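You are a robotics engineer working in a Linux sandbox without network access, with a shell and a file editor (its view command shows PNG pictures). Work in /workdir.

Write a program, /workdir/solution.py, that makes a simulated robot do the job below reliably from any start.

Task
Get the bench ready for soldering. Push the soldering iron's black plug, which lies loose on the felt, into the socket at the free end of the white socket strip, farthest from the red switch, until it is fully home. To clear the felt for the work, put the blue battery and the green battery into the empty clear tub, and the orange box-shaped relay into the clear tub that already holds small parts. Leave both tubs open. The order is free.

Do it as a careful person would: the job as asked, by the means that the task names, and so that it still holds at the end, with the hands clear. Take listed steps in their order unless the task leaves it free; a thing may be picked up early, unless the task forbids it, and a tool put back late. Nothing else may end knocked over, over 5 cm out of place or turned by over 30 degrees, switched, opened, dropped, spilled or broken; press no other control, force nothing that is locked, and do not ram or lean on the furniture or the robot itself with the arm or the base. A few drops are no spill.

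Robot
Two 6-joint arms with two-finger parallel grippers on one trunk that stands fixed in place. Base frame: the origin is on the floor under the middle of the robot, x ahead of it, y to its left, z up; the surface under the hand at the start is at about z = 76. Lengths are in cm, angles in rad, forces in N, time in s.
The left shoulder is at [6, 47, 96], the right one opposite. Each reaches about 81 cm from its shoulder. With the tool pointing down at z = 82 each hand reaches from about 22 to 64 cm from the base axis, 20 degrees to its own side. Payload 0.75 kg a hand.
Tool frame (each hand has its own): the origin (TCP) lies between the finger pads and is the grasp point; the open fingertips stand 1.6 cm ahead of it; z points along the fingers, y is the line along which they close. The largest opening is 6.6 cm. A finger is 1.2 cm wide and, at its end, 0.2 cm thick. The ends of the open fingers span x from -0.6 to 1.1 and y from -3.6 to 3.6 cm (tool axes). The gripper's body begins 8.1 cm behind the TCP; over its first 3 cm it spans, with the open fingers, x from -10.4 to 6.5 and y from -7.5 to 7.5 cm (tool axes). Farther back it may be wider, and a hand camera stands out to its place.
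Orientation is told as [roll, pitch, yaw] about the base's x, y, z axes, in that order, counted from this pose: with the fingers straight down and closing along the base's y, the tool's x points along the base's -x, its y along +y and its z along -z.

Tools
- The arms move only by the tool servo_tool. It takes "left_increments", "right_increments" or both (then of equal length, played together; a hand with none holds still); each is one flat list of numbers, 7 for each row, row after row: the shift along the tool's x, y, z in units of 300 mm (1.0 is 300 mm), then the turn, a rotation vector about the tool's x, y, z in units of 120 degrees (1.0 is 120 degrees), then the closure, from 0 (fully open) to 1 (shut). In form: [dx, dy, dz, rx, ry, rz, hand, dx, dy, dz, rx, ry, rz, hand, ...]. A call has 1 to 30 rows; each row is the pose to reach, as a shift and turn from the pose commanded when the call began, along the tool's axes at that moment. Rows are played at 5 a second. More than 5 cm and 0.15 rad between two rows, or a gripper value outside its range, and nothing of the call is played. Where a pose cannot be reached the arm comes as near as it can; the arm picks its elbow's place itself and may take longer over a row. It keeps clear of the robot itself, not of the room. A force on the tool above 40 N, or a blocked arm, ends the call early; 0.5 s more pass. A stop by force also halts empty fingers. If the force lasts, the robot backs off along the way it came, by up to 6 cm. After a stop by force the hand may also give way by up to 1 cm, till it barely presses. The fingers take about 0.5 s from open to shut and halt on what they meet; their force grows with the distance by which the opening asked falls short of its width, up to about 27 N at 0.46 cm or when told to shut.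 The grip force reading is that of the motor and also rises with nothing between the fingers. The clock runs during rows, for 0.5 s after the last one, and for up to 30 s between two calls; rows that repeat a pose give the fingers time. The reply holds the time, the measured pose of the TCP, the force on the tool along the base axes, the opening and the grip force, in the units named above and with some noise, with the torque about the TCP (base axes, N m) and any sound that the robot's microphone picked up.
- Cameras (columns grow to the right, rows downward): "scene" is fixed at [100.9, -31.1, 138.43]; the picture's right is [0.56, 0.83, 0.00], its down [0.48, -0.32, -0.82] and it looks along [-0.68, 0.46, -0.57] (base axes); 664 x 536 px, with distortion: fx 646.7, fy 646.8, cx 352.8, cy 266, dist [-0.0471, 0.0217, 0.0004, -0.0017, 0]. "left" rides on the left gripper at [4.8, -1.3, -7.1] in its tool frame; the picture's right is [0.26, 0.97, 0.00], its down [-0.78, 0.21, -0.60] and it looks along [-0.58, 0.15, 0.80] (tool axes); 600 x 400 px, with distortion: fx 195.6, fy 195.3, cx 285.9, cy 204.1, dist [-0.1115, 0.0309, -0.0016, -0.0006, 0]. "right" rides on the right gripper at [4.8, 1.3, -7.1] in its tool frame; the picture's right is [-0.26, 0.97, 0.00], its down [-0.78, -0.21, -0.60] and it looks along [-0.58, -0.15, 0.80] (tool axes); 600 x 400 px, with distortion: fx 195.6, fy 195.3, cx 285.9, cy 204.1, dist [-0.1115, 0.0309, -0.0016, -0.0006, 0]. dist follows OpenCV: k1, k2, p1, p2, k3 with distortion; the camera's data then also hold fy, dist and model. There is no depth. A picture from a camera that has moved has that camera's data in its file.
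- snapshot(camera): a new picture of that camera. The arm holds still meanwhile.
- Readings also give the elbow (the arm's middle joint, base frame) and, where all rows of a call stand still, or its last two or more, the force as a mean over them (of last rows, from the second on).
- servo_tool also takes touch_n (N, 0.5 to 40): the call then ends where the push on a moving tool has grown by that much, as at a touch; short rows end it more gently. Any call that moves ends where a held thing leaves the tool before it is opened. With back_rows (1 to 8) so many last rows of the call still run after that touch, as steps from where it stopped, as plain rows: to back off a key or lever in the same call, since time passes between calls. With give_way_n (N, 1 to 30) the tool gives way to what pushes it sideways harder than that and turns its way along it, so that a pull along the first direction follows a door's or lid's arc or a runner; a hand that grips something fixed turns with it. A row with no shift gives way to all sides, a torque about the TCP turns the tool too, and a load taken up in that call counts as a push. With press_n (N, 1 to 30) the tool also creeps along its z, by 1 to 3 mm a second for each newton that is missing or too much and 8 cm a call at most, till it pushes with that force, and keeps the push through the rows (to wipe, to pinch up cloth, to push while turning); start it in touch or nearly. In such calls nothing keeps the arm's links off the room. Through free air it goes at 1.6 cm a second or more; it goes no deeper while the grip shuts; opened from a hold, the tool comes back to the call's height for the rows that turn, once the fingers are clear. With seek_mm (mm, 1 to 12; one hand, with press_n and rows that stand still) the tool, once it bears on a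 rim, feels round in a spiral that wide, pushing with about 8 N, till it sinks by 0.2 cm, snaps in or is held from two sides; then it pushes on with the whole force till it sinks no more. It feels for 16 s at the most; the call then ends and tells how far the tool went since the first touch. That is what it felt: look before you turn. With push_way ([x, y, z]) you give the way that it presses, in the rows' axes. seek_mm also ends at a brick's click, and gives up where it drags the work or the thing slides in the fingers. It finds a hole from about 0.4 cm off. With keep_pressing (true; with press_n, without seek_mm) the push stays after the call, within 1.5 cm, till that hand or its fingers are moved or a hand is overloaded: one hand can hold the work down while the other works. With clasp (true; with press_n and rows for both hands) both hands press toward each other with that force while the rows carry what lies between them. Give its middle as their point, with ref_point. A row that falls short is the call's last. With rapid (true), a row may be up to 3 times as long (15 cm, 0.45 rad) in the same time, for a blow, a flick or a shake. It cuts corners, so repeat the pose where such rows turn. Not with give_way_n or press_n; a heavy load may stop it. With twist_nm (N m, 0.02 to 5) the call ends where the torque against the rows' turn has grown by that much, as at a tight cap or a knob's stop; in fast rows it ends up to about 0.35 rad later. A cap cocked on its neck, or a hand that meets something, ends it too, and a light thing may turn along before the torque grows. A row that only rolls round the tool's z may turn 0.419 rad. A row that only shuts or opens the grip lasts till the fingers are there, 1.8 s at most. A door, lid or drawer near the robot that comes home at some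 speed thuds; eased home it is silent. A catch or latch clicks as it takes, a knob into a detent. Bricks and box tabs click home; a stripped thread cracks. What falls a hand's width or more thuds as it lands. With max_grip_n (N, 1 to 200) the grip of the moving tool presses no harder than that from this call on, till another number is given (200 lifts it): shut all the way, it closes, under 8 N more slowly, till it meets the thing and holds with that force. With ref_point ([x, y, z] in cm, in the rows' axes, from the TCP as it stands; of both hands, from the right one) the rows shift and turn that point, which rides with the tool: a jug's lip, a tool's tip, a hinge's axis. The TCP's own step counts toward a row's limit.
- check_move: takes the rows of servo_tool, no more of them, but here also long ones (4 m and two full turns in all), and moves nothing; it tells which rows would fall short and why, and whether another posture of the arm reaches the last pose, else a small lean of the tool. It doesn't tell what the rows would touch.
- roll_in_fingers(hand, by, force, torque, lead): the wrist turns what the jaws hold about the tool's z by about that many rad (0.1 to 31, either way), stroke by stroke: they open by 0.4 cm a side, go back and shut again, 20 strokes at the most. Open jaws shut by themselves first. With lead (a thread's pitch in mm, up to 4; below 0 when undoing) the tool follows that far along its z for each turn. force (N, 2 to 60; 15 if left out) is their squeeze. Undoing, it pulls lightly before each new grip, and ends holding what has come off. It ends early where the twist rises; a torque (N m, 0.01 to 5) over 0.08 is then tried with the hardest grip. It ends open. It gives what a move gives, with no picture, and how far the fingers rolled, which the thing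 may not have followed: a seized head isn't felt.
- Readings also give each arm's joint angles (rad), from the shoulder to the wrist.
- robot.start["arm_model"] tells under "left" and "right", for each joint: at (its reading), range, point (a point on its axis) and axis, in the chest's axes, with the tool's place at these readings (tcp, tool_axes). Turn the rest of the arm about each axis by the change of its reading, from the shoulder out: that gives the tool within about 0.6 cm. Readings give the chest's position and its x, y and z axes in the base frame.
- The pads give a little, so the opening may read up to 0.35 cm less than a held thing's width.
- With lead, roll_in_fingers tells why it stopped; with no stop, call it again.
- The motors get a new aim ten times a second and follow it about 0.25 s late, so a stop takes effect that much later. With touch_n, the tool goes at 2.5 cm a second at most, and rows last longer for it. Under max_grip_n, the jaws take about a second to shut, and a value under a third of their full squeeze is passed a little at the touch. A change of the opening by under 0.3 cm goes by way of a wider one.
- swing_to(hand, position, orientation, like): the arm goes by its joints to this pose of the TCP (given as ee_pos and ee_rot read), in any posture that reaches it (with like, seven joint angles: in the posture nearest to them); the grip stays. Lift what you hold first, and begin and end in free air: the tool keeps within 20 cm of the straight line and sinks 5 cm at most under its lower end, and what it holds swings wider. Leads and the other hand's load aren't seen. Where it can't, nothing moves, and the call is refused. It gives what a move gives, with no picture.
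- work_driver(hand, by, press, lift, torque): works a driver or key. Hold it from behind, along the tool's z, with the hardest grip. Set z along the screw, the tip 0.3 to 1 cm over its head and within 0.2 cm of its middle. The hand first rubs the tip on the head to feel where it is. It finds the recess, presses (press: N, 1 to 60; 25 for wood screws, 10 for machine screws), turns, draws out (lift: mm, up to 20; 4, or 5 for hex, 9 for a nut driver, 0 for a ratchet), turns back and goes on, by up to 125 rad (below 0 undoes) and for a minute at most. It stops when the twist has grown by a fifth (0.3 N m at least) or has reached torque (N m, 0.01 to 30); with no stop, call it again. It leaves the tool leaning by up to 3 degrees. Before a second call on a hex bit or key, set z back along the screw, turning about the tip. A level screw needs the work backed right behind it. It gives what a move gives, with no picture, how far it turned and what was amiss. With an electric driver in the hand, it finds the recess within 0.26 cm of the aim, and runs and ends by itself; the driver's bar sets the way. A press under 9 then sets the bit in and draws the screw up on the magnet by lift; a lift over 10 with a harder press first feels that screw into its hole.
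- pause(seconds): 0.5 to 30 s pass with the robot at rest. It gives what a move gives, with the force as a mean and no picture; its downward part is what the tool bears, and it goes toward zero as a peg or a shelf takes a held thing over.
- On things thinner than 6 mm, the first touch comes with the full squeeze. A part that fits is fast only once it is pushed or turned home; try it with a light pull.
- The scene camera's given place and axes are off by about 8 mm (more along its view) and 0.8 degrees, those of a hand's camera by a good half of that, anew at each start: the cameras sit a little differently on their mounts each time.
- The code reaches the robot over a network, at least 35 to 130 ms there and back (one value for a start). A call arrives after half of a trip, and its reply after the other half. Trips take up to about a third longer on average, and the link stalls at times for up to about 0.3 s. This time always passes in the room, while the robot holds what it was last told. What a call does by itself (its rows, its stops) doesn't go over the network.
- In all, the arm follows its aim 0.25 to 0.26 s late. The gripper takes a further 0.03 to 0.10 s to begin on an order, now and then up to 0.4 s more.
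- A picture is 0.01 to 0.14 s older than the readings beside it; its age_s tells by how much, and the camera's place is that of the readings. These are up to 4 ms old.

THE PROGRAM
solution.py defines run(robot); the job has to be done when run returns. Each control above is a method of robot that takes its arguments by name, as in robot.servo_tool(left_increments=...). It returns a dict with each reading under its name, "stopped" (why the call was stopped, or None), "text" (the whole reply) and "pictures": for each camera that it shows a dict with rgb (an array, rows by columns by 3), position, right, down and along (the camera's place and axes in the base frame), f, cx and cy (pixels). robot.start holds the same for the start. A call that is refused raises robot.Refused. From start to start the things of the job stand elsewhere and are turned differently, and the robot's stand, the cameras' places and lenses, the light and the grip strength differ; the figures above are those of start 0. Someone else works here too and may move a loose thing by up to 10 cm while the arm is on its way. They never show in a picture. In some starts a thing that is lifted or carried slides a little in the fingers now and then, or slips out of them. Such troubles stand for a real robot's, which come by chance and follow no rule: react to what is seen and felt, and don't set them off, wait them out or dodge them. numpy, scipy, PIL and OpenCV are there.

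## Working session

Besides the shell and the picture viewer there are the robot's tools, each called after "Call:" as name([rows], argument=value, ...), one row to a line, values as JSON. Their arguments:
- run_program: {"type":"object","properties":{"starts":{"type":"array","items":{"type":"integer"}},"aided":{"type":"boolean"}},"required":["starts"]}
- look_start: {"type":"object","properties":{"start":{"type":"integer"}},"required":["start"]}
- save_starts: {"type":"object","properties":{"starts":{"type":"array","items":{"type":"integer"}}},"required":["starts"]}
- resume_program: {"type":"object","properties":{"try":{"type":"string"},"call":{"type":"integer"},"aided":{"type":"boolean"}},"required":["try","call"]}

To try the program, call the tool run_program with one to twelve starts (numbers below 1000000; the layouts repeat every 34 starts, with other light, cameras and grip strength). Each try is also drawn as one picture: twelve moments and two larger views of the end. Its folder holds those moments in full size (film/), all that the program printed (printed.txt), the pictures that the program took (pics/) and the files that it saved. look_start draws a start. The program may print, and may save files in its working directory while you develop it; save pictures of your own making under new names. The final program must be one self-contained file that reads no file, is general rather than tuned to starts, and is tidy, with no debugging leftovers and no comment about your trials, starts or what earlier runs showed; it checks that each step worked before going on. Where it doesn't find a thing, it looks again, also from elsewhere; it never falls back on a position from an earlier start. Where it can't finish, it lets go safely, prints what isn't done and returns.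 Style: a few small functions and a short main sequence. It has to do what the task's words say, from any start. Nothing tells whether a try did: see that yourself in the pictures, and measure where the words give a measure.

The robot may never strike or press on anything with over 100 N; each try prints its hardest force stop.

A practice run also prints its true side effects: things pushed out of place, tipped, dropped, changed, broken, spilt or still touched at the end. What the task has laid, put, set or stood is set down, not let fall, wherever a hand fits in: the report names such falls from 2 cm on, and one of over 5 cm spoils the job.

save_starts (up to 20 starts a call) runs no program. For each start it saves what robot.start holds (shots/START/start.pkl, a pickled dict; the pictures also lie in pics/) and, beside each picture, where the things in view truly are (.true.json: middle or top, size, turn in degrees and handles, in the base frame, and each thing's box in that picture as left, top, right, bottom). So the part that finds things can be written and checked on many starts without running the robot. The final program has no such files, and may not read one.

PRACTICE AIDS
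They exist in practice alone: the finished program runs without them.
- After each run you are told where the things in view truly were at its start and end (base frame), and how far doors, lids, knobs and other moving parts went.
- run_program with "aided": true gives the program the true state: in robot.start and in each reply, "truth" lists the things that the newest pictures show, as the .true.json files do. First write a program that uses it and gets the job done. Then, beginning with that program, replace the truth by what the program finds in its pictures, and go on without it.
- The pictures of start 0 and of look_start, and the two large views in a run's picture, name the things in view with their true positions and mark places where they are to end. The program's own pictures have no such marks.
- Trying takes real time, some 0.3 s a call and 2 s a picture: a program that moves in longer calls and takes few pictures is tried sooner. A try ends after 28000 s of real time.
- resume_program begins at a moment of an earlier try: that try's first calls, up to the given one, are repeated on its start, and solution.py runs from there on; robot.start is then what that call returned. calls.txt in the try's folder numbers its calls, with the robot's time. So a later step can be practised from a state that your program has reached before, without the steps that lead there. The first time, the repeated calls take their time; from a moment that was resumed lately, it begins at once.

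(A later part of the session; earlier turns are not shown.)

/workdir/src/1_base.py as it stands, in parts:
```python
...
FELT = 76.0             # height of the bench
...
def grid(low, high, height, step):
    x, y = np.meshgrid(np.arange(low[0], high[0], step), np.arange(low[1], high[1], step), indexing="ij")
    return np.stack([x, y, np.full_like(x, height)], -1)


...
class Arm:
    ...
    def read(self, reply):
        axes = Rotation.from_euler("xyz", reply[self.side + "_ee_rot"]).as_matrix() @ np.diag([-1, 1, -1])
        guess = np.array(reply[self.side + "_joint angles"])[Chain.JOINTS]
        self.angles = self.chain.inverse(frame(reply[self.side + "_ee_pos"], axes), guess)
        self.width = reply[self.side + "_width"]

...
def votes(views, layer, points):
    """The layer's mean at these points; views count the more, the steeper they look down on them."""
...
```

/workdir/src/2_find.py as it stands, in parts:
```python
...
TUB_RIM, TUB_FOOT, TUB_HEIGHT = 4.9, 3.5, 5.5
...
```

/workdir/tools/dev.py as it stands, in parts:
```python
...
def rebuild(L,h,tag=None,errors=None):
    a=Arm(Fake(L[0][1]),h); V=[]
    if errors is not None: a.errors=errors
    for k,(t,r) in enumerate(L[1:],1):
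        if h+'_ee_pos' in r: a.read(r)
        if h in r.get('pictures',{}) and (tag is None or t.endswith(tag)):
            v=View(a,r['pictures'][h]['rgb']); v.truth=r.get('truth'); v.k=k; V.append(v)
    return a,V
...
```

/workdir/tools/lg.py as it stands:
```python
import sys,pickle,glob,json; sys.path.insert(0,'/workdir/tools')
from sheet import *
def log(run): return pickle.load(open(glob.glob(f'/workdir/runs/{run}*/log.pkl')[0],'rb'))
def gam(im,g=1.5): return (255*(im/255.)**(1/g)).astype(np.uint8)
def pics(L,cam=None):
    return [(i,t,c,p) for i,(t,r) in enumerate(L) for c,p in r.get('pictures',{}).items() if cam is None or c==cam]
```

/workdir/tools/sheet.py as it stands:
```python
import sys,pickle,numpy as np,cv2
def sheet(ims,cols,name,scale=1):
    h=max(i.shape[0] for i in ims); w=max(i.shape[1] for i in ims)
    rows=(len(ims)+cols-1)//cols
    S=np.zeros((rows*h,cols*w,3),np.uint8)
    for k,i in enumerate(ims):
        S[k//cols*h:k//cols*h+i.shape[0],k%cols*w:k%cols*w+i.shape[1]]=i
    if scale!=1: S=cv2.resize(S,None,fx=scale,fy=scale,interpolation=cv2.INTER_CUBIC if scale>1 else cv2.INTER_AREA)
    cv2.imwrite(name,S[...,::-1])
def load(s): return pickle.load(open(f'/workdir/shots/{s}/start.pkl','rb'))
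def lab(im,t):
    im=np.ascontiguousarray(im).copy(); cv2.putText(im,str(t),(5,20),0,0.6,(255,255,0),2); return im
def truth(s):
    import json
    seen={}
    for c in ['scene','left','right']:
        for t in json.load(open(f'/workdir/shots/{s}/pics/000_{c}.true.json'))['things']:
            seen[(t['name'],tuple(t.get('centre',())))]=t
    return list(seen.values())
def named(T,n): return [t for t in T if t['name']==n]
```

```bash
cd /workdir && cat src/2_find.py src/3_plan.py
```

```text
# ---------------------------------------------------------------- finding things

Part = namedtuple("Part", "name colour size tub")
PARTS = (Part("blue battery", "blue", (5.0, 1.4, 1.4), "empty tub"),
         Part("green battery", "green", (5.0, 1.4, 1.4), "empty tub"),
         Part("relay", "orange", (2.9, 2.9, 2.0), "parts tub"))
TUB_RIM, TUB_FOOT, TUB_HEIGHT = 4.9, 3.5, 5.5
PLATE, PITCH, RING = 4.0, 8.8, 2.475    # the sockets' height, their spacing, the ring round each
PIN, PLUG_TOP, SLEEVE = 1.7, 4.2, 3.3   # heights above the pins' tips
WHOLE_BENCH = ((26, -55), (78, 56))


def around(pose, radius):
    return pose[:2, 3] - radius, pose[:2, 3] + radius


def disc(radius):
    return cv2.getStructuringElement(cv2.MORPH_ELLIPSE, (2 * round(radius) + 1,) * 2)


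def patches(mask, points):
    """For each patch of a mask on a grid: its pose (x along its length), length, width and area."""
    labels, count = ndimage.label(mask)
    step = points[1, 0, 0] - points[0, 0, 0]
    for label in range(1, count + 1):
        cells = points[labels == label]
        middle, sides, angle = cv2.minAreaRect(cells[:, :2].astype(np.float32))
        pose = frame((*middle, cells[0, 2]), heading(angle + 90 * (sides[0] < sides[1])))
        yield pose, max(sides) + step, min(sides) + step, len(cells) * step ** 2


def find_part(part, views, region):
    """The pose of the patch that has the part's colour and size and lies apart from other things."""
    length, width, height = part.size
    points = grid(*region, FELT + height / 2, 0.12)
    mask = np.uint8(votes(views, part.colour, points) > 0.55)
    mask = cv2.morphologyEx(cv2.morphologyEx(mask, cv2.MORPH_CLOSE, disc(1)), cv2.MORPH_OPEN, disc(3))
    best, least = None, 0.85
    for pose, long, wide, area in patches(mask, points):
        dark = seen_mean(votes(views, "dark", carry(pose, circle(1.0) * (length / 2 + 1, width / 2 + 1, 0))))
        misfit = 0.6 * (abs(long - 1.05 * length) + abs(wide - 1.05 * width)) + 1 - area / (long * wide) + dark
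        if misfit < least:
            best, least = pose, misfit
    return best


def find_tubs(views, region):
    """The poses of the tubs by name; their walls lie like a pale veil over the felt."""
    step = 0.2
    points = grid(region[0] - np.float64(6), region[1] + np.float64(6), FELT + TUB_HEIGHT, step)
    veil = votes(views, "veil", points)
    rises = []
    for way in circle(1 / step, count=36)[:, :2]:
        wall, rim, outside = (ndimage.shift(veil, -np.round(way * radius), order=0, cval=np.nan)
                              for radius in (TUB_RIM - 0.9, TUB_RIM - 0.3, TUB_RIM + 0.55))
        rises.append(np.clip((np.minimum(wall + 0.05, rim) - outside) / 0.15, -1, 1) * np.where(wall < 0.93, 1, 0.3))
    score = ndimage.gaussian_filter(np.nan_to_num(seen_mean(np.array(rises), 0, least=18)), 1.5)
    peaks = (score == ndimage.maximum_filter(score, int(14 / step))) & (score > 0.5)
    tubs = {}
    for x, y, _ in points[peaks][np.argsort(score[peaks])]:
        floor = np.concatenate([circle(radius, FELT + 1.3) for radius in (1.2, 2.2, 3.0)]) + (x, y, 0)
        filled = seen_mean(votes(views, "dark", floor)) > 0.15
        tubs["parts tub" if filled else "empty tub"] = frame((x, y, FELT))
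    return tubs


def find_strip(views):
    """The rough pose of the socket farthest from the switch; its y points along the strip."""
    points = grid(*WHOLE_BENCH, FELT + PLATE, 0.25)
    white = np.uint8(votes(views, "white", points) > 0.6)
    solid = ndimage.binary_fill_holes(cv2.morphologyEx(white, cv2.MORPH_CLOSE, disc(5)))
    solid = cv2.morphologyEx(np.uint8(solid), cv2.MORPH_OPEN, disc(10))
    red = points[(votes(views, "felt", points) > 0.5) & (cv2.erode(solid, disc(4)) > 0)]
    for pose, length, width, area in patches(solid, points):
        switch = carry(inv(pose), red)
        switch = switch[(abs(switch[:, 0]) < length / 2) & (abs(switch[:, 1]) < width / 2), 0]
        if length > 3.4 * PITCH and 7.5 < width < 13 and len(switch) > 10:
            inward = pose @ frame(axes=heading(-90 if np.median(switch) > 0 else 90))
            return inward @ frame((0, 5.3 - length / 2, 0))
    return None


def find_socket(views, guess):
    """The socket's exact pose, from the thin rings round it and its neighbour; None if they don't show."""
    lines = [np.clip(cv2.morphologyEx(np.nan_to_num(view.layers["light"]), cv2.MORPH_BLACKHAT, disc(3)), 0, 0.25)
             * (np.nan_to_num(view.layers["white"]) > 0) for view in views]
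    lines = [cv2.GaussianBlur(line, (0, 0), 0.8) for line in lines]
    rings = np.r_[circle(RING, count=90), circle(RING, count=90) + (0, PITCH, 0)]

    def pose_of(values):
        return guess @ frame(values[:3], heading(values[3]))

    def faintness(values):
        pixels = [view.pixels(carry(pose_of(values), rings)) for view in views]
        return -np.mean([ndimage.map_coordinates(line, spots.T[::-1], order=1) for line, spots in zip(lines, pixels)])

    shifts = np.arange(-1.6, 1.7, 0.2)
    start = min(itertools.product(shifts, shifts, (-0.2, 0.2), (-3, -1, 1, 3)), key=faintness)
    simplex = start + np.r_[np.zeros((1, 4)), np.diag([0.1, 0.1, 0.1, 1])]
    fit = minimize(faintness, start, method="Nelder-Mead", options={"initial_simplex": simplex, "xatol": 0.003})
    beside = np.mean([faintness(fit.x + (x, y, 0, 0)) for x, y, _ in circle(0.5, count=8)])
    return pose_of(fit.x) if fit.fun < 1.8 * beside else None


# The plug's frame: the origin between the pins' tips, z up its axis, x along the cord's sleeve.
PLUG_PROFILE = ((1.75, PIN), (1.8, 1.9), (1.8, 2.5), (1.7, 3.1), (1.5, 3.65), (1.15, PLUG_TOP))
PLUG_BODY = np.concatenate([circle(radius, height) for radius, height in PLUG_PROFILE])
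PLUG_SLEEVE = np.concatenate([circle(0.45, along, 16)[:, ::-1] for along in (1.4, 3.3)]) + (0, 0, SLEEVE)


def plug_outline(view, pose):
    """Points on the plug's outline in this view (plug frame), with their outward directions in the picture."""
    shapes = [view.pixels(carry(pose, part)).astype(np.float32) for part in (PLUG_BODY, PLUG_SLEEVE)]
    points, normals = [], []
    for part, pixels, other in zip((PLUG_BODY, PLUG_SLEEVE), shapes, shapes[::-1]):
        order, other = cv2.convexHull(pixels, returnPoints=False)[:, 0], cv2.convexHull(other)
        lengths = np.r_[0, np.cumsum(norm(pixels[np.roll(order, -1)] - pixels[order], axis=1))]
        for distance in np.arange(0, lengths[-1], 2.0):
            edge = np.searchsorted(lengths, distance, "right") - 1
            a, b = order[edge], order[(edge + 1) % len(order)]
            share, along = (distance - lengths[edge]) / (lengths[edge + 1] - lengths[edge]), pixels[b] - pixels[a]
            point = part[a] + share * (part[b] - part[a])
            at_cord = part is PLUG_SLEEVE and point[0] > PLUG_SLEEVE[:, 0].max() - 0.05
            if not at_cord and cv2.pointPolygonTest(other, (pixels[a] + share * along).tolist(), True) < -2:
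                points.append(point)
                normals.append((along[1], -along[0]) / norm(along))
    return np.reshape(points, (-1, 3)), np.reshape(normals, (-1, 2))


def plug_edges(view, pose, search):
    """The outline's points, their directions, and the pixels nearby where dark gives way to bright."""
    points, normals = plug_outline(view, pose)
    pixels, offsets = view.pixels(carry(pose, points)), np.arange(-search - 2, search + 2.1, 0.25)
    red = view.at_pixels("red", pixels[:, None] + offsets[:, None] * normals[:, None])
    seen = np.isfinite(red).all(1)
    points, normals, pixels, red = points[seen], normals[seen], pixels[seen], red[seen]
    rise = np.where(red[:, :-16] < 0.6, ndimage.gaussian_filter1d(red, 3, order=1)[:, 8:-8] * 4, 0)
    steepest = rise.argmax(1)[:, None] if len(rise) else np.zeros((0, 1), int)
    weights = np.maximum(rise - 0.6 * rise.max(1, keepdims=True), 0) * (abs(np.arange(rise.shape[1]) - steepest) < 7)
    edges = pixels + normals * (weights @ offsets[8:-8] / (weights.sum(1) + 1e-9))[:, None]
    return points, normals, np.where(rise.max(1, keepdims=True) > 0.05, edges, np.nan)


def fit_plug(views, guess, slack=(1.0, 0.3), searches=(6, 4, 2.5, 2)):
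    """Fits the plug's outline to the pictures, within a slack (cm, rad) of the guess.

    Returns its pose and the share of the outline that lies on an edge."""
    middle = frame((0, 0, 2.8))
    values, usual = np.zeros(6), np.repeat(slack, 3)

    def pose_of(values):
        return guess @ middle @ nudge(values) @ inv(middle)

    def misses(values):
        return np.concatenate([np.nan_to_num(((view.pixels(carry(pose_of(values), points)) - edges) * normals).sum(1), nan=9)
                               for view, (points, normals, edges) in zip(views, found)]) / 0.7

    for search in searches:
        found = [plug_edges(view, pose_of(values), search) for view in views]
        values, miss = robust_fit(misses, values, usual, rounds=7)
    return pose_of(values), (abs(miss) < 1.2).sum() / max(len(miss), 25)


def plug_guesses(views, spot):
    """The standing pose and the lying poses at this spot that cover the dark pixels best."""
    inside = np.r_[PLUG_BODY[::7] * (0.85, 0.85, 1), np.linspace((2, 0, SLEEVE), (3.8, 0, SLEEVE), 20)]
    centred = frame((0, 0, -2.9))
    standing = [frame((*spot, FELT), heading(yaw)) for yaw in range(0, 360, 12)]
    lying = [frame((*spot, FELT + 1.8), heading(yaw) @ turn([0, np.radians(tilt), 0]) @ heading(roll)) @ centred
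             for yaw in range(0, 360, 30) for tilt in (55, 95) for roll in range(60, 301, 30)]
    for poses, count in ((standing, 1), (lying, 3)):
        cover = seen_mean(votes(views, "dark", np.array([carry(pose, inside) for pose in poses])), 1)
        yield from (poses[k] for k in np.argsort(-np.nan_to_num(cover))[:count])


def dark_spots(views, region):
    """Places with a dark lump of the plug's size, the likeliest first."""
    step = 0.2
    points = grid(*region, FELT + 2.6, step)
    dark = np.nan_to_num(votes(views, "dark", points)).astype(np.float32)
    core, near, wide = (cv2.filter2D(dark, -1, disc(radius / step).astype(np.float32)) for radius in (1.4, 2.8, 3.8))
    score = core / disc(1.4 / step).sum() - 1.5 * (wide - near) / (disc(3.8 / step).sum() - disc(2.8 / step).sum())
    peaks = (score == ndimage.maximum_filter(score, 21)) & (score > 0.3)
    return points[peaks][np.argsort(-score[peaks]), :2]


# ---------------------------------------------------------------- keeping clear

def hand_points(opening):
    """Points on the fingers and on the front of the gripper's body, in the tool's frame."""
    depths = np.arange(1.6, -7.5, -0.7)
    back, front, thick = (np.interp(-depths, (-1.6, 3.5, 7), sizes)
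                          for sizes in ((-0.6, -1.2, -1.6), (0.9, 2.0, 3.3), (0.25, 2.2, 3.3)))
    fingers = [np.c_[x, side * (opening / 2 + y), depths]
               for x in (back, (back + front) / 2, front) for y in (0 * thick, thick) for side in (1, -1)]
    body = [(x, y, -8.1) for x in (-3, 0, 3.5) for y in np.linspace(-7.5, 7.5, 9)]
    cameras = [(x, y, -8.1) for x in (-10.4, -7, 5, 6.5) for y in np.linspace(-3.5, 3.5, 5)]
    return np.concatenate(fingers + [body, cameras])


def from_tub(tub, points, inside=False):
    """Distances of points from a tub's wall, for things meant to be inside it or outside."""
    height = points[..., 2] - FELT
    out = norm(points[..., :2] - tub[:2, 3], axis=-1) - np.interp(height, (0, TUB_HEIGHT), (TUB_FOOT, TUB_RIM))
    return np.maximum(-out if inside else out - 0.3, height - TUB_HEIGHT - 0.2)


def from_strip(socket, points):
    local = carry(inv(socket), points)
    strip = np.max([abs(local[..., 0]) - 4.8, -5.8 - local[..., 1], local[..., 2]], 0)
    other_plug = np.maximum(norm(local[..., :2] - (0, 2 * PITCH), axis=-1) - 3.5, local[..., 2] - 2.7)
    return np.minimum(strip, other_plug)


def from_sleeve(points):
    """Distances of points in the plug's frame from its sleeve and the start of its cord."""
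    return norm(points - np.clip(points[..., :1], 1.5, 4.5) * (1, 0, 0) - (0, 0, SLEEVE), axis=-1) - 0.45


class Bench:
    """Where things were last seen, by name."""

    def __init__(self):
        self.places = {}

    def room(self, points, within=None, skip=()):
        """The least distance of the points from the tall things; they may be within one of the tubs."""
        gaps = [9.0]
        for name, pose in self.places.items():
            if name.endswith("tub"):
                gaps.append(from_tub(pose, points, name == within).min())
            elif name == "socket" and name not in skip:
                gaps.append(from_strip(pose, points).min())
            elif name == "plug" and name not in skip:
                local = carry(inv(pose), points)
                gaps.append(min(norm(local - (0, 0, 2.8), axis=-1).min() - 2.1, from_sleeve(local).min()))
        return min(gaps)

    def tub_round(self, pose):
        """The name of the tub in which this pose lies, if any."""
        return next((name for name, tub in self.places.items()
                     if name.endswith("tub") and norm(tub[:2, 3] - pose[:2, 3]) < TUB_FOOT + 0.5), None)


def clutter(views, points):
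    """How many of the low points are seen against bare felt in none of the views."""
    low = points[points[:, 2] < FELT + 2.5]
    felt = np.array([view.at("felt", low) for view in views])
    return np.sum(np.isfinite(felt).any(0) & ~(felt > 0.5).any(0))


def strain(arm, pose):
    """A cost for the posture in which the arm holds this pose; infinite if it cannot."""
    stretch = arm.chain.stretch(pose)
    roll = abs(wrap(bearing(-pose[:3, 0]) - bearing(stretch)))
    if not 25 < norm(stretch) <= REACH or roll > 115:
        return np.inf
    pitch = np.arctan2(stretch[2], norm(stretch[:2])) - np.arccos(norm(stretch) / 60.6)
    forearm = np.r_[np.cos(pitch) * stretch[:2] / norm(stretch[:2]), np.sin(pitch)]
    bend = np.degrees(np.arccos(np.clip(forearm @ pose[:3, 2], -1, 1)))
    return max(0, norm(stretch) - 54.5) / 4 + max(0, 22 - bend) / 6 + (roll / 120) ** 2


def facing(arm, point, swing=0):
    """Tool axes with which the arm can comfortably look at a point."""
    out = point[:2] - arm.chain.shoulder[:2]
    return pointing(bearing(out) + swing, np.clip((norm(out) - 52) * 1.6, 0, 30))


# ---------------------------------------------------------------- planning for the small parts

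def corners(part):
    length, width, height = part.size
    if length > width:
        return np.concatenate([circle(width / 2, end, 8)[:, ::-1] for end in (-length / 2, length / 2)])
    return np.array(list(itertools.product((-0.5, 0.5), repeat=3))) * part.size


def part_grasps(part, arm, pose, bench, views):
    """Ways to grasp a part, the best first: the tool's pose and the opening to come with."""
    length, width, height = part.size
    rolls = length > width
    tips, within, found = hand_points(width), bench.tub_round(pose), []
    for side, skew, lean, sideways in itertools.product(range(0, 360, 180 if rolls else 90), (0, -18, 18),
                                                        range(-40, 41, 10), (0, -10, 10, -20, 20) if rolls else (0,)):
        axes = pointing(bearing(pose[:3, 0]) + side + skew, lean, sideways)
        tool = frame(pose[:3, 3] - axes @ (0.2, 0, 1.6 - height / 2 + 0.2), axes)
        tool = raised(tool, pose[2, 3] - height / 2 + 0.2 - carry(tool, tips)[:, 2].min())
        effort = strain(arm, tool) + abs(skew) / 12 + abs(lean) / 25 + abs(sideways) / 12
        for spare in (1.8, 1.1) if np.isfinite(effort) else ():
            hand = carry(tool, hand_points(width + spare))
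            room = bench.room(hand, within)
            if room > 0.1:
                cost = effort + max(0, 1 - room) * 2 + 0.3 * clutter(views, hand) * (within is None) - spare
                found.append((cost, tool, width + spare))
    return [(tool, opening) for _, tool, opening in sorted(found, key=lambda way: way[0])]


def tub_drop(part, arm, grasp, held, bench, views=()):
    """The tool's pose that sets a held part on its tub's floor, beside what is there; None if there is none."""
    tub, hand, shape = bench.places[part.tub], hand_points(part.size[1] + 0.8), carry(held, corners(part))
    rolls = part.size[0] > part.size[1]
    lean = np.degrees(np.arcsin(-grasp[2, 0]))
    best, least = None, np.inf
    for azimuth, tip, sideways in itertools.product(range(-180, 180, 20), (0, -10, 10, -20, 20), (0, -10, 10, -20, 20)):
        axes = pointing(azimuth, lean + tip, sideways)
        tool = frame(tub[:3, 3] - axes @ held[:3, 3], axes)
        tool = raised(tool, FELT + 0.25 - carry(tool, np.r_[shape, hand])[:, 2].min())
        effort = strain(arm, tool) + abs(tip) / 10 + abs(sideways) / (15 if rolls else 8)
        for along, across in itertools.product((0, -0.6, 0.6), (0, -1.3, 1.3)) if effort < least else ():
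            shifted = frame(heading(azimuth) @ (along, across, 0)) @ tool
            above = raised(shifted, 0 if part.tub == "empty tub" else 2)
            room = min(bench.room(carry(above, hand), part.tub), bench.room(carry(above, shape), part.tub) + 0.2)
            cost = effort + max(0, 0.9 - room) * 4 + 6 * crowding(views, carry(shifted, shape), azimuth)
            if room > 0.1 and cost < least and np.isfinite(strain(arm, shifted)):
                best, least = shifted, cost
    return best


def crowding(views, shape, azimuth):
    """The share of a part's place, with the fingers beside it, that is taken by coloured things."""
    if not views:
        return 0
    spots = grid((-2, -1.2), (2.1, 1.3), 0, 0.4).reshape(-1, 3) @ heading(azimuth).T + shape.mean(0)
    return np.nan_to_num(seen_mean(votes(views, "blue", spots) + votes(views, "green", spots)))


# ---------------------------------------------------------------- planning for the plug

PLUG_OPENING = 5.4


def plug_grips(leans):
    """Tool poses in the plug's frame that hold its body and leave its sleeve free, each with a cost."""
    grips = []
    for azimuth, lean in itertools.product(range(-180, 180, 6), leans):
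        tool = frame((0, 0, 3.15), pointing(azimuth, lean))
        room = min(from_sleeve(carry(tool @ frame((0, 0, -back)), hand_points(opening))).min()
                   for opening, back in ((3.4, 0), (4.4, 0), (PLUG_OPENING, 0), (PLUG_OPENING, 0.35)))
        if room > 0.15:
            grips.append((tool, max(0, 0.7 - room) * 2 + max(0, lean - 35) / 8))
    return grips


def plug_pick_cost(arm, plug, grip, bench):
    cost = strain(arm, plug @ grip)
    if np.isfinite(cost):
        hand = np.concatenate([carry(plug @ grip @ frame((0, 0, -back)), hand_points(PLUG_OPENING)) for back in (0, 2, 4)])
        room = min(bench.room(hand, skip=("plug",)), hand[:, 2].min() - FELT + 0.2)
        cost += max(0, 1.2 - room) * 2 if room > 0.2 else np.inf
    return cost


def seatings(arm, socket):
    """The grips with which the arm can bring the plug into the socket: grip, the plug's pose there, cost."""
    ways = []
    for (grip, cost), half_turn in itertools.product(plug_grips(range(24, 51, 3)), (0, 180)):
        seat = socket @ frame(axes=heading(half_turn))
        cost += max(strain(arm, seat @ grip), strain(arm, raised(seat, 3) @ grip))
        if np.isfinite(cost):
            ways.append((grip, seat, cost + 0.5 * (half_turn > 0)))
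    return ways


def plan_plugging(arm, plug, ways, bench):
    """The best of the ways for a plug at this pose, as cost, grip and seat; None if none works."""
    best = None
    for grip, seat, cost in ways:
        twist = np.degrees(norm(turn_of(seat @ inv(plug))))
        cost += (twist / 70) ** 2
        if twist < 150 and (best is None or cost < best[0]):
            cost += plug_pick_cost(arm, plug, grip, bench)
            if np.isfinite(cost) and (best is None or cost < best[0]):
                best = cost, grip, seat
    return best
```

```bash
cd /workdir && cat src/4_act.py src/9_dev.py tools/dev.py mk.sh
```

```text
# ---------------------------------------------------------------- looking

class Worker:
    """The two arms, their latest surveys and what is known of the bench."""

    def __init__(self, robot):
        self.left, self.right = Arm(robot, "left"), Arm(robot, "right")
        self.bench, self.surveys, self.busy = Bench(), {}, None

    def use(self, arm):
        """Gets the other arm out of the way and, the first time, calibrates this one."""
        if self.busy is not arm:
            (self.right if arm is self.left else self.left).park()
            self.busy = arm
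        if arm not in self.surveys:
            arm.park()
            self.look_round(arm)
        return arm

    def look_round(self, arm):
        """Surveys the arm's half of the bench and notes what is found there."""
        views = survey(arm)
        if arm not in self.surveys:
            calibrate(arm, views)
        self.surveys[arm] = views
        found = {part.name: find_part(part, views, WHOLE_BENCH) for part in PARTS}
        found.update(find_tubs(views, WHOLE_BENCH))
        if arm is self.left:
            found["plug"] = find_plug(views, WHOLE_BENCH, self.bench)
            found["socket"] = self.bench.places.get("socket", find_strip(views))
        self.bench.places.update({name: pose for name, pose in found.items() if pose is not None})

    def place_of(self, name):
        """Where a thing was last seen; if nowhere, both arms look for it."""
        for arm in (self.right, self.left) if name in ("relay", "parts tub") else (self.left, self.right):
            for _ in range(2):
                if name in self.bench.places:
                    return self.bench.places[name]
                known = arm in self.surveys
                self.use(arm)
                if known:
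                    self.look_round(arm)
        raise Setback(f"the {name} is nowhere to be seen")

    def locate(self, arm, name, finder):
        """Finds a thing afresh near its last place, looking closely first, then from higher up."""
        spot = self.bench.places[name]
        for distance, swings, radius in ((15, (-25, 25), 9), (27, (-30, 0, 30), 16), (15, (-40, 0, 40), 9)):
            views = [arm.look_at(spot[:3, 3], facing(arm, spot[:3, 3], swing), distance) for swing in swings]
            pose = finder(views, around(spot, radius))
            if pose is not None:
                near, spot = distance < 20 and norm(pose[:2, 3] - spot[:2, 3]) < 4, pose
                self.bench.places[name] = pose
                if near or len(swings) == 3 and distance < 20:
                    return pose, views
        del self.bench.places[name]
        raise Setback(f"the {name} is not where it was")


def find_plug(views, region, bench):
    """The pose of the loose plug; None if no dark lump has its outline."""
    best, most = None, 0.55
    for spot in dark_spots(views, region)[:4]:
        nearest = sorted(views, key=lambda view: norm(view.pose[:3, 3] - (*spot, FELT))
                         + 99 * np.isnan(view.at("dark", [(*spot, FELT + 3)])[0]))[:4]
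        for number, guess in enumerate(plug_guesses(nearest, spot)):
            pose, share = fit_plug(nearest, guess)
            share -= 0.05 * (number > 0)
            if share > most:
                best, most = pose, share
    return best


# ---------------------------------------------------------------- handling

def close_on(arm, grasp, approach, widths):
    """Comes to the grasp from the given pose, shuts the fingers and checks that they hold such a width."""
    arm.travel(approach)
    arm.settle(approach, 0.3, 2)
    arm.move(frame((approach[:3, 3] - grasp[:3, 3]) * 0.25) @ grasp, pace=1.0)
    arm.move(grasp, pace=0.5, touching=True)
    if norm(arm.pose[:3, 3] - grasp[:3, 3]) > 0.8:
        raise Setback("the fingers met something on their way")
    arm.settle(grasp, 0.2, 2)
    arm.grip(0)
    if not widths[0] < arm.width < widths[1]:
        raise Setback(f"the fingers shut to {arm.width:.1f} cm")


def lower(arm, goal, give=0.5):
    """Goes down to the goal in small steps, but no farther once it is held back. Returns what is left."""
    for height in np.arange(arm.pose[2, 3] - goal[2, 3] - 0.35, -0.35, -0.35).clip(0):
        arm.move(raised(goal, height), touching=True)
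        if arm.pose[2, 3] - goal[2, 3] - height > give:
            break
    return arm.pose[2, 3] - goal[2, 3]


def let_go(arm, opening):
    """Takes the push off what the hand has set down, and opens."""
    arm.move(arm.pose, touching=True)
    arm.grip(min(opening, OPEN))


def check_hold(arm, width):
    if arm.width < width - 0.5:
        raise Setback("the thing has slipped out of the fingers")


def pick_part(worker, arm, part):
    """Picks a part up. Returns the tool's pose at the grasp, and the part's pose in the tool."""
    bench, finder = worker.bench, lambda views, region: find_part(part, views, region)
    arm.grip(OPEN)
    pose, views = worker.locate(arm, part.name, finder)
    for grasp, opening in part_grasps(part, arm, pose, bench, views)[:6]:
        held = inv(grasp) @ pose
        if tub_drop(part, arm, grasp, held, bench) is not None:
            break
    else:
        raise Setback(f"the {arm.side} hand has no way to take the {part.name} to its tub")
    arm.grip(opening)
    latest = finder([arm.look_at(pose[:3, 3], grasp[:3, :3], 6)], around(pose, 5))
    if latest is None or norm(latest[:2, 3] - pose[:2, 3]) > 1:
        raise Setback(f"the {part.name} has moved")
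    close_on(arm, grasp, raised(grasp, 4 if bench.tub_round(pose) is None else 6), (part.size[1] - 0.5, part.size[1] + 0.4))
    return grasp, held


def put_part(worker, arm, part, grasp, held):
    """Sets the held part down in its tub."""
    bench, width = worker.bench, arm.width
    tub, views = worker.locate(arm, part.tub, lambda views, region: find_tubs(views, region).get(part.tub))
    drop = tub_drop(part, arm, grasp, held, bench, views)
    if drop is None:
        raise Setback(f"the {arm.side} hand does not get into the {part.tub}")
    latest = find_tubs([arm.look_at(tub[:3, 3] + (0, 0, 4), drop[:3, :3], 9)], around(tub, 3)).get(part.tub)
    if latest is None or norm(latest[:2, 3] - tub[:2, 3]) > 1:
        return put_part(worker, arm, part, grasp, held)
    arm.travel(raised(drop, TUB_HEIGHT + 1.5))
    check_hold(arm, width)
    arm.settle(raised(drop, TUB_HEIGHT + 1), 0.3, 2)
    arm.move(raised(drop, 3.6), pace=0.6)
    lower(arm, drop)
    let_go(arm, width + 1.0)
    arm.move(raised(arm.pose, TUB_HEIGHT + 2), pace=0.7)


def is_stowed(worker, arm, part):
    """Looks into the part's tub for it."""
    arm.grip(OPEN)
    tub, views = worker.locate(arm, part.tub, lambda views, region: find_tubs(views, region).get(part.tub))
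    areas = []
    for height in np.arange(0.7, 4.5, 0.7):
        points = grid(*around(tub, TUB_RIM), FELT + height, 0.15)
        mask = (votes(views, part.colour, points) > 0.6) & (from_tub(tub, points) < -0.3)
        areas += [area for _, _, _, area in patches(cv2.morphologyEx(np.uint8(mask), cv2.MORPH_OPEN, disc(2)), points)]
    return max(areas, default=0) > 0.55 * part.size[0] * part.size[1]


def stow(worker, part):
    """Takes a part from the felt into its tub."""
    worker.place_of(part.tub)
    worker.place_of(part.name)
    arm = worker.use(worker.right if part.name == "relay" else worker.left)
    grasp, held = pick_part(worker, arm, part)
    put_part(worker, arm, part, grasp, held)
    if not is_stowed(worker, arm, part):
        raise Setback(f"the {part.name} is not in its tub")
    del worker.bench.places[part.name]


# ---------------------------------------------------------------- the plug

def look_at_socket(worker, arm):
    """The socket's exact pose, seen from where the hand will be when it plugs in."""
    socket = worker.place_of("socket")
    for distance in (13, 9):
        views = [arm.look_at(carry(socket, (0, 2.5, 0)), facing(arm, socket[:3, 3], swing), distance) for swing in (-15, 0, 20)]
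        socket = find_socket(views, socket)
        if socket is None:
            del worker.bench.places["socket"]
            raise Setback("the socket's rings are not where they should be")
    worker.bench.places["socket"] = socket
    return socket


def pick_plug(arm, plug, grip, views):
    """Grasps the plug; returns its pose in the tool."""
    arm.grip(OPEN)
    for back in (7, 3.5):
        arm.travel(plug @ grip @ frame((0, 0, -back))) if back > 5 else arm.settle(plug @ grip @ frame((0, 0, -back)), 0.3, 2)
        views = views + [arm.look()]
        latest, share = fit_plug(views[-1:], plug, (0.3, 0.05))
        if share < 0.5 or norm(latest[:3, 3] - plug[:3, 3]) > 0.8:
            raise Setback("the plug has moved")
        plug = fit_plug(views, plug, searches=(3, 2))[0]
    arm.grip(PLUG_OPENING)
    arm.move(plug @ grip @ frame((0, 0, -1)), pace=0.7)
    arm.settle(plug @ grip, 0.15, 4)
    arm.look()
    arm.grip(0)
    if not 2.7 < arm.width < 3.8:
        raise Setback(f"the fingers shut to {arm.width:.1f} cm on the plug")
    held = inv(arm.pose) @ plug
    return frame((0, -carry(held, (0, 0, 2.3))[1], 0)) @ held


def measure_held(arm, held):
    """The plug's pose in the tool, from a new picture."""
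    view = arm.look()
    pose, share = fit_plug([view], view.tool @ held, (0.15, 0.05), (8, 5, 3, 2))
    return inv(view.tool) @ pose


def press(arm, force):
    """Pushes straight down with about this force."""
    arm.bear_down(force)


def insert(arm, seat, held):
    """Feels for the holes with the pins and slides them in as far as the fingers allow."""
    width = arm.width
    arm.travel(raised(seat, 2) @ inv(held))
    check_hold(arm, width)
    for along, across in ((0, 0), (0, 0), (0.2, 0), (-0.2, 0), (0, 0.2), (0, -0.2), (0.4, 0), (-0.4, 0)):
        shift = frame(heading(bearing(-arm.pose[:3, 0])) @ (along, across, 0))
        arm.settle(shift @ raised(seat, 1.0) @ inv(held), 0.15, 3)
        held = measure_held(arm, held)
        goal = shift @ seat @ inv(held)
        arm.move(raised(goal, 0.6))
        arm.move(raised(goal, 0.35))
        left = lower(arm, raised(goal, -1.3), 0.7)
        arm.look()
        if left < 0.85:
            arm.bear_down(10)
            arm.look()
            return held
        arm.move(raised(goal, 0.8), touching=True)
    raise Setback("the pins do not find the holes")


def push_home(arm, seat, axes):
    """Pushes on the plug's top with the shut fingertips."""
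    tip = frame(carry(seat, (0, 0, PLUG_TOP - PIN)) - axes @ (0.7, 0, 1.6), axes)
    arm.grip(0)
    arm.settle(raised(tip, 2.5), 0.15, 3)
    lower(arm, tip)
    for force in (10, 18, 26, 32):
        arm.bear_down(force)
    arm.look()
    arm.move(raised(tip, 3), touching=True)


def plug_in(worker):
    bench, arm = worker.bench, worker.use(worker.left)
    arm.grip(OPEN)
    ways = seatings(arm, look_at_socket(worker, arm))
    worker.place_of("plug")
    plug, views = worker.locate(arm, "plug", lambda views, region: find_plug(views, region, bench))
    plan = plan_plugging(arm, plug, ways, bench)
    if plan is None:
        raise Setback("no way to take the plug")
    _, grip, seat = plan
    held = pick_plug(arm, plug, grip, views)
    held = insert(arm, seat, held)
    axes = arm.pose[:3, :3]
    let_go(arm, PLUG_OPENING)
    arm.move(arm.pose @ frame((0, 0, -5.5)), pace=0.7)
    arm.look()
    push_home(arm, seat, axes)
    arm.grip(OPEN)
    views = [arm.look_at(seat[:3, 3], facing(arm, seat[:3, 3], swing), 9) for swing in (-25, 25)]
    pose, share = fit_plug(views, raised(seat, -PIN))
    if share < 0.5 or pose[2, 3] - seat[2, 3] + PIN > 0.2:
        raise Setback("the plug is not home")


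# ---------------------------------------------------------------- the job

def recover(worker):
    """After a setback: lets go and lifts the hand clear."""
    arm = worker.busy
    if arm is not None:
        arm.grip(min(OPEN, arm.width + 1.2))
        arm.move(arm.within_reach(raised(arm.pose, max(0, TRAVEL - arm.pose[2, 3]))), pace=1.0)


def attempt(worker, name, chore, tries=3):
    for _ in range(tries):
        try:
            return chore()
        except Setback as setback:
            print(f"{name}: {setback}")
            recover(worker)
    print(f"Not done: {name}")


def run(robot):
    worker = Worker(robot)
    for part in PARTS:
        attempt(worker, part.name, lambda: stow(worker, part))
    attempt(worker, "plug", lambda: plug_in(worker), 1)
    worker.busy.park()


# ======== development only
import pickle as _pk, builtins as _b, traceback as _tb
_LOG=[]; _f=open('dbg.txt','w'); _T={}
np.set_printoptions(precision=2,suppress=True,linewidth=200)
def dbg(*a): _b.print('[%d]'%(len(_LOG)-1),*a,file=_f,flush=True)
def print(*a): dbg('PRINT',*a); _b.print('[%d]'%(len(_LOG)-1),*a)
def _sh(p):
    if isinstance(p,np.ndarray) and p.shape==(4,4): return str(p[:3,3])+' y%.1f t%.1f'%(bearing(p[:3,0]),np.degrees(np.arccos(min(1,abs(p[2,2])))))
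    if isinstance(p,dict): return {k:_sh(v) for k,v in p.items()}
    if isinstance(p,tuple): return ' '.join(str(_sh(v)) for v in p)
    if isinstance(p,float): return round(float(p),2)
    if isinstance(p,list): return 'list%d'%len(p)
    return p
class _R:
    def __init__(s,r): s.r=r; s.start=r.start; s.Refused=r.Refused; _LOG.append(('start',dict(r.start)))
    def __getattr__(s,n):
        def f(**k):
            r=getattr(s.r,n)(**k); d=dict(r); d['args']=k; _LOG.append((n+' '+'/'.join(x.name for x in _tb.extract_stack()[:-1] if x.name in _names),d))
            for t in d.get('truth',[]): _T[t['name'],t['centre'][0]>99]=t
            return r
        return f
_names={'survey','locate','pick_part','put_part','is_stowed','look_at_socket','pick_plug','insert','measure_held','push_home','lower','close_on','let_go','bear_down','grip','shift_plug','recover'}
def _true(n):
    for t,r in _LOG[::-1]:
        if 'truth' in r: return [(x['centre'],x['yaw'],x.get('tilt')) for x in r['truth'] if n in x['name']]
def _wrap(name,true=None):
    f=globals()[name]
    def g(*a,**k):
        r=f(*a,**k); dbg(name,a[0].name if isinstance(a[0],Part) else '',_sh(r),'TRUE %s'%_true(true(a)) if true and _true('x') is not None else ''); return r
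    globals()[name]=g
_wrap('find_part',lambda a:'power relay' if a[0].name=='relay' else 'battery'); _wrap('find_tubs',lambda a:'tub'); _wrap('find_plug',lambda a:'iron plug')
for _n in ('find_strip','find_socket','plan_plugging','lower','is_stowed','tub_drop'): _wrap(_n)
_fp=fit_plug
def fit_plug(*a,**k):
    r=_fp(*a,**k)
    if not any(x.name=='find_plug' for x in _tb.extract_stack()): dbg('fit_plug',len(a[0]),_sh(r),'zaxis',np.degrees(r[0][:2,2]),'c',carry(r[0],(.8,0,2.1)),'TRUE',_true('iron plug'))
    return r
_cal=calibrate
def calibrate(arm,v):
    _cal(arm,v); dbg('cal',arm.side,np.degrees(arm.errors[:6]),arm.errors[6:9],np.degrees(arm.errors[9:12]),arm.errors[12:]); _LOG[0][1]['errors_'+arm.side]=arm.errors
_mv=Arm.move
def _move(s,goal,*a,**k):
    _mv(s,goal,*a,**k); p=s.pose; r=_LOG[-1][1]
    dbg('   mv',_LOG[-1][0][11:],goal[:3,3],'err',p[:3,3]-goal[:3,3],np.degrees(turn_of(p@inv(goal))).round(1),'F',r[s.side+'_ft_force'],'w',s.width)
Arm.move=_move
_bd=Arm.bear_down
def _bear(s,f):
    _bd(s,f); dbg('   bear',f,s.pose[:3,3],'F',_LOG[-1][1][s.side+'_ft_force'],'w',s.width)
Arm.bear_down=_bear
_run=run
def run(robot):
    try: _run(_R(robot))
    finally: _pk.dump(_LOG,open('log.pkl','wb'))
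"""offline helpers: load src parts, rebuild arms/views from logs"""
import sys,glob,time,os; sys.path[:0]=['/workdir/tools']
from lg import log,pics,gam,sheet,lab,named,load,truth,pickle
for f in sorted(glob.glob('/workdir/src/[0-8]*.py')): exec(compile(open(f).read(),f,'exec'))
np.set_printoptions(precision=2,suppress=True,linewidth=190)
class Fake:
    def __init__(s,st): s.start=st
def rebuild(L,h,tag=None,errors=None):
    a=Arm(Fake(L[0][1]),h); V=[]
    if errors is not None: a.errors=errors
    for k,(t,r) in enumerate(L[1:],1):
        if h+'_ee_pos' in r: a.read(r)
        if h in r.get('pictures',{}) and (tag is None or t.endswith(tag)):
            v=View(a,r['pictures'][h]['rgb']); v.truth=r.get('truth'); v.k=k; V.append(v)
    return a,V
def tr(T,n): return [np.array(t['centre']+[t['yaw']]) for t in T if t['name']==n]
#!/bin/sh
cd /workdir; if [ "$1" = final ]; then cat src/[1-8]*.py > solution.py; else cat src/[1-9]*.py > solution.py; fi; python -m py_compile solution.py && wc -l solution.py
```

```bash
cd /workdir; ls runs shots exp view | head -150
```

```text
exp:
base.py
e1.py
e2.py
e3.py
e4.py
e5.py
e6.py
e7.py
e8.py

runs:
003_start0
004_start19
004_start7
005_start10
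005_start18
005_start30
005_start8
006_start19
007_start19
008_start10
008_start21
008_start3
008_start8
009_start34
009_start39
009_start46
010_start35
010_start36
011_start37

shots:
0
1
10
11
12
13
14
15
16
17
18
19
2
20
21
22
23
24
25
26
27
28
29
3
30
31
32
33
4
5
6
7
8
9

view:
a.png
b.png
cal1.pkl
err_009_start34_left.pkl
err_009_start34_right.pkl
err_009_start39_left.pkl
err_009_start39_right.pkl
err_009_start46_left.pkl
err_009_start46_right.pkl
grip.pkl
ring_009_start34.pkl
ring_009_start39.pkl
ring_009_start46.pkl
sc0.png
sc12.png
sc18.png
sc24.png
sc30.png
sc6.png
```

```bash
cd /workdir && cat tools/lg.py && cat > /tmp/a.py <<'E'
exec(open('/workdir/tools/dev.py').read())
L=log('011')
for h in ('left','right'):
    a,V=rebuild(L,h,'survey',L[0][1]['errors_'+h]); V=V[:11]
    if h=='left': sheet([v.rgb for v in V],3,'a',1.0)
    pts=grid((20,-60),(85,60),FELT+TUB_HEIGHT,0.2)
    veil=votes(V,'veil',pts)
    cv2.imwrite('/workdir/view/veil_%s.png'%h,np.uint8(np.clip(np.nan_to_num(veil)*220,0,255))[::-1,::-1].repeat(2,0).repeat(2,1))
E
python /tmp/a.py; ls view
```

```text
import sys,pickle,glob,json; sys.path.insert(0,'/workdir/tools')
from sheet import *
def log(run): return pickle.load(open(glob.glob(f'/workdir/runs/{run}*/log.pkl')[0],'rb'))
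def gam(im,g=1.5): return (255*(im/255.)**(1/g)).astype(np.uint8)
def pics(L,cam=None):
    return [(i,t,c,p) for i,(t,r) in enumerate(L) for c,p in r.get('pictures',{}).items() if cam is None or c==cam]
a.png
b.png
cal1.pkl
err_009_start34_left.pkl
err_009_start34_right.pkl
err_009_start39_left.pkl
err_009_start39_right.pkl
err_009_start46_left.pkl
err_009_start46_right.pkl
grip.pkl
ring_009_start34.pkl
ring_009_start39.pkl
ring_009_start46.pkl
sc0.png
sc12.png
sc18.png
sc24.png
sc30.png
sc6.pngTraceback (most recent call last):
  File "/tmp/a.py", line 5, in <module>
    if h=='left': sheet([v.rgb for v in V],3,'a',1.0)
                  ~~~~~^^^^^^^^^^^^^^^^^^^^^^^^^^^^^^
  File "/workdir/tools/sheet.py", line 9, in sheet
    cv2.imwrite(name,S[...,::-1])
    ~~~~~~~~~~~^^^^^^^^^^^^^^^^^^
cv2.error: OpenCV(4.12.0) /io/opencv/modules/imgcodecs/src/loadsave.cpp:1051: error: (-2:Unspecified error) could not find a writer for the specified extension in function 'imwrite_'
```

```bash
cd /workdir && cat tools/sheet.py; sed -i "s#sheet(\[v.rgb for v in V\],3,'a',1.0)#sheet([v.rgb for v in V],3,'/workdir/view/a.png',1.0)#" /tmp/a.py && python /tmp/a.py && python -c "
import cv2,numpy as np
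cv2.imwrite('/workdir/view/b.png',np.vstack([cv2.imread('/workdir/view/veil_%s.png'%h) for h in ('left','right')]))"
```

```text
import sys,pickle,numpy as np,cv2
def sheet(ims,cols,name,scale=1):
    h=max(i.shape[0] for i in ims); w=max(i.shape[1] for i in ims)
    rows=(len(ims)+cols-1)//cols
    S=np.zeros((rows*h,cols*w,3),np.uint8)
    for k,i in enumerate(ims):
        S[k//cols*h:k//cols*h+i.shape[0],k%cols*w:k%cols*w+i.shape[1]]=i
    if scale!=1: S=cv2.resize(S,None,fx=scale,fy=scale,interpolation=cv2.INTER_CUBIC if scale>1 else cv2.INTER_AREA)
    cv2.imwrite(name,S[...,::-1])
def load(s): return pickle.load(open(f'/workdir/shots/{s}/start.pkl','rb'))
def lab(im,t):
    im=np.ascontiguousarray(im).copy(); cv2.putText(im,str(t),(5,20),0,0.6,(255,255,0),2); return im
def truth(s):
    import json
    seen={}
    for c in ['scene','left','right']:
        for t in json.load(open(f'/workdir/shots/{s}/pics/000_{c}.true.json'))['things']:
            seen[(t['name'],tuple(t.get('centre',())))]=t
    return list(seen.values())
def named(T,n): return [t for t in T if t['name']==n]
```

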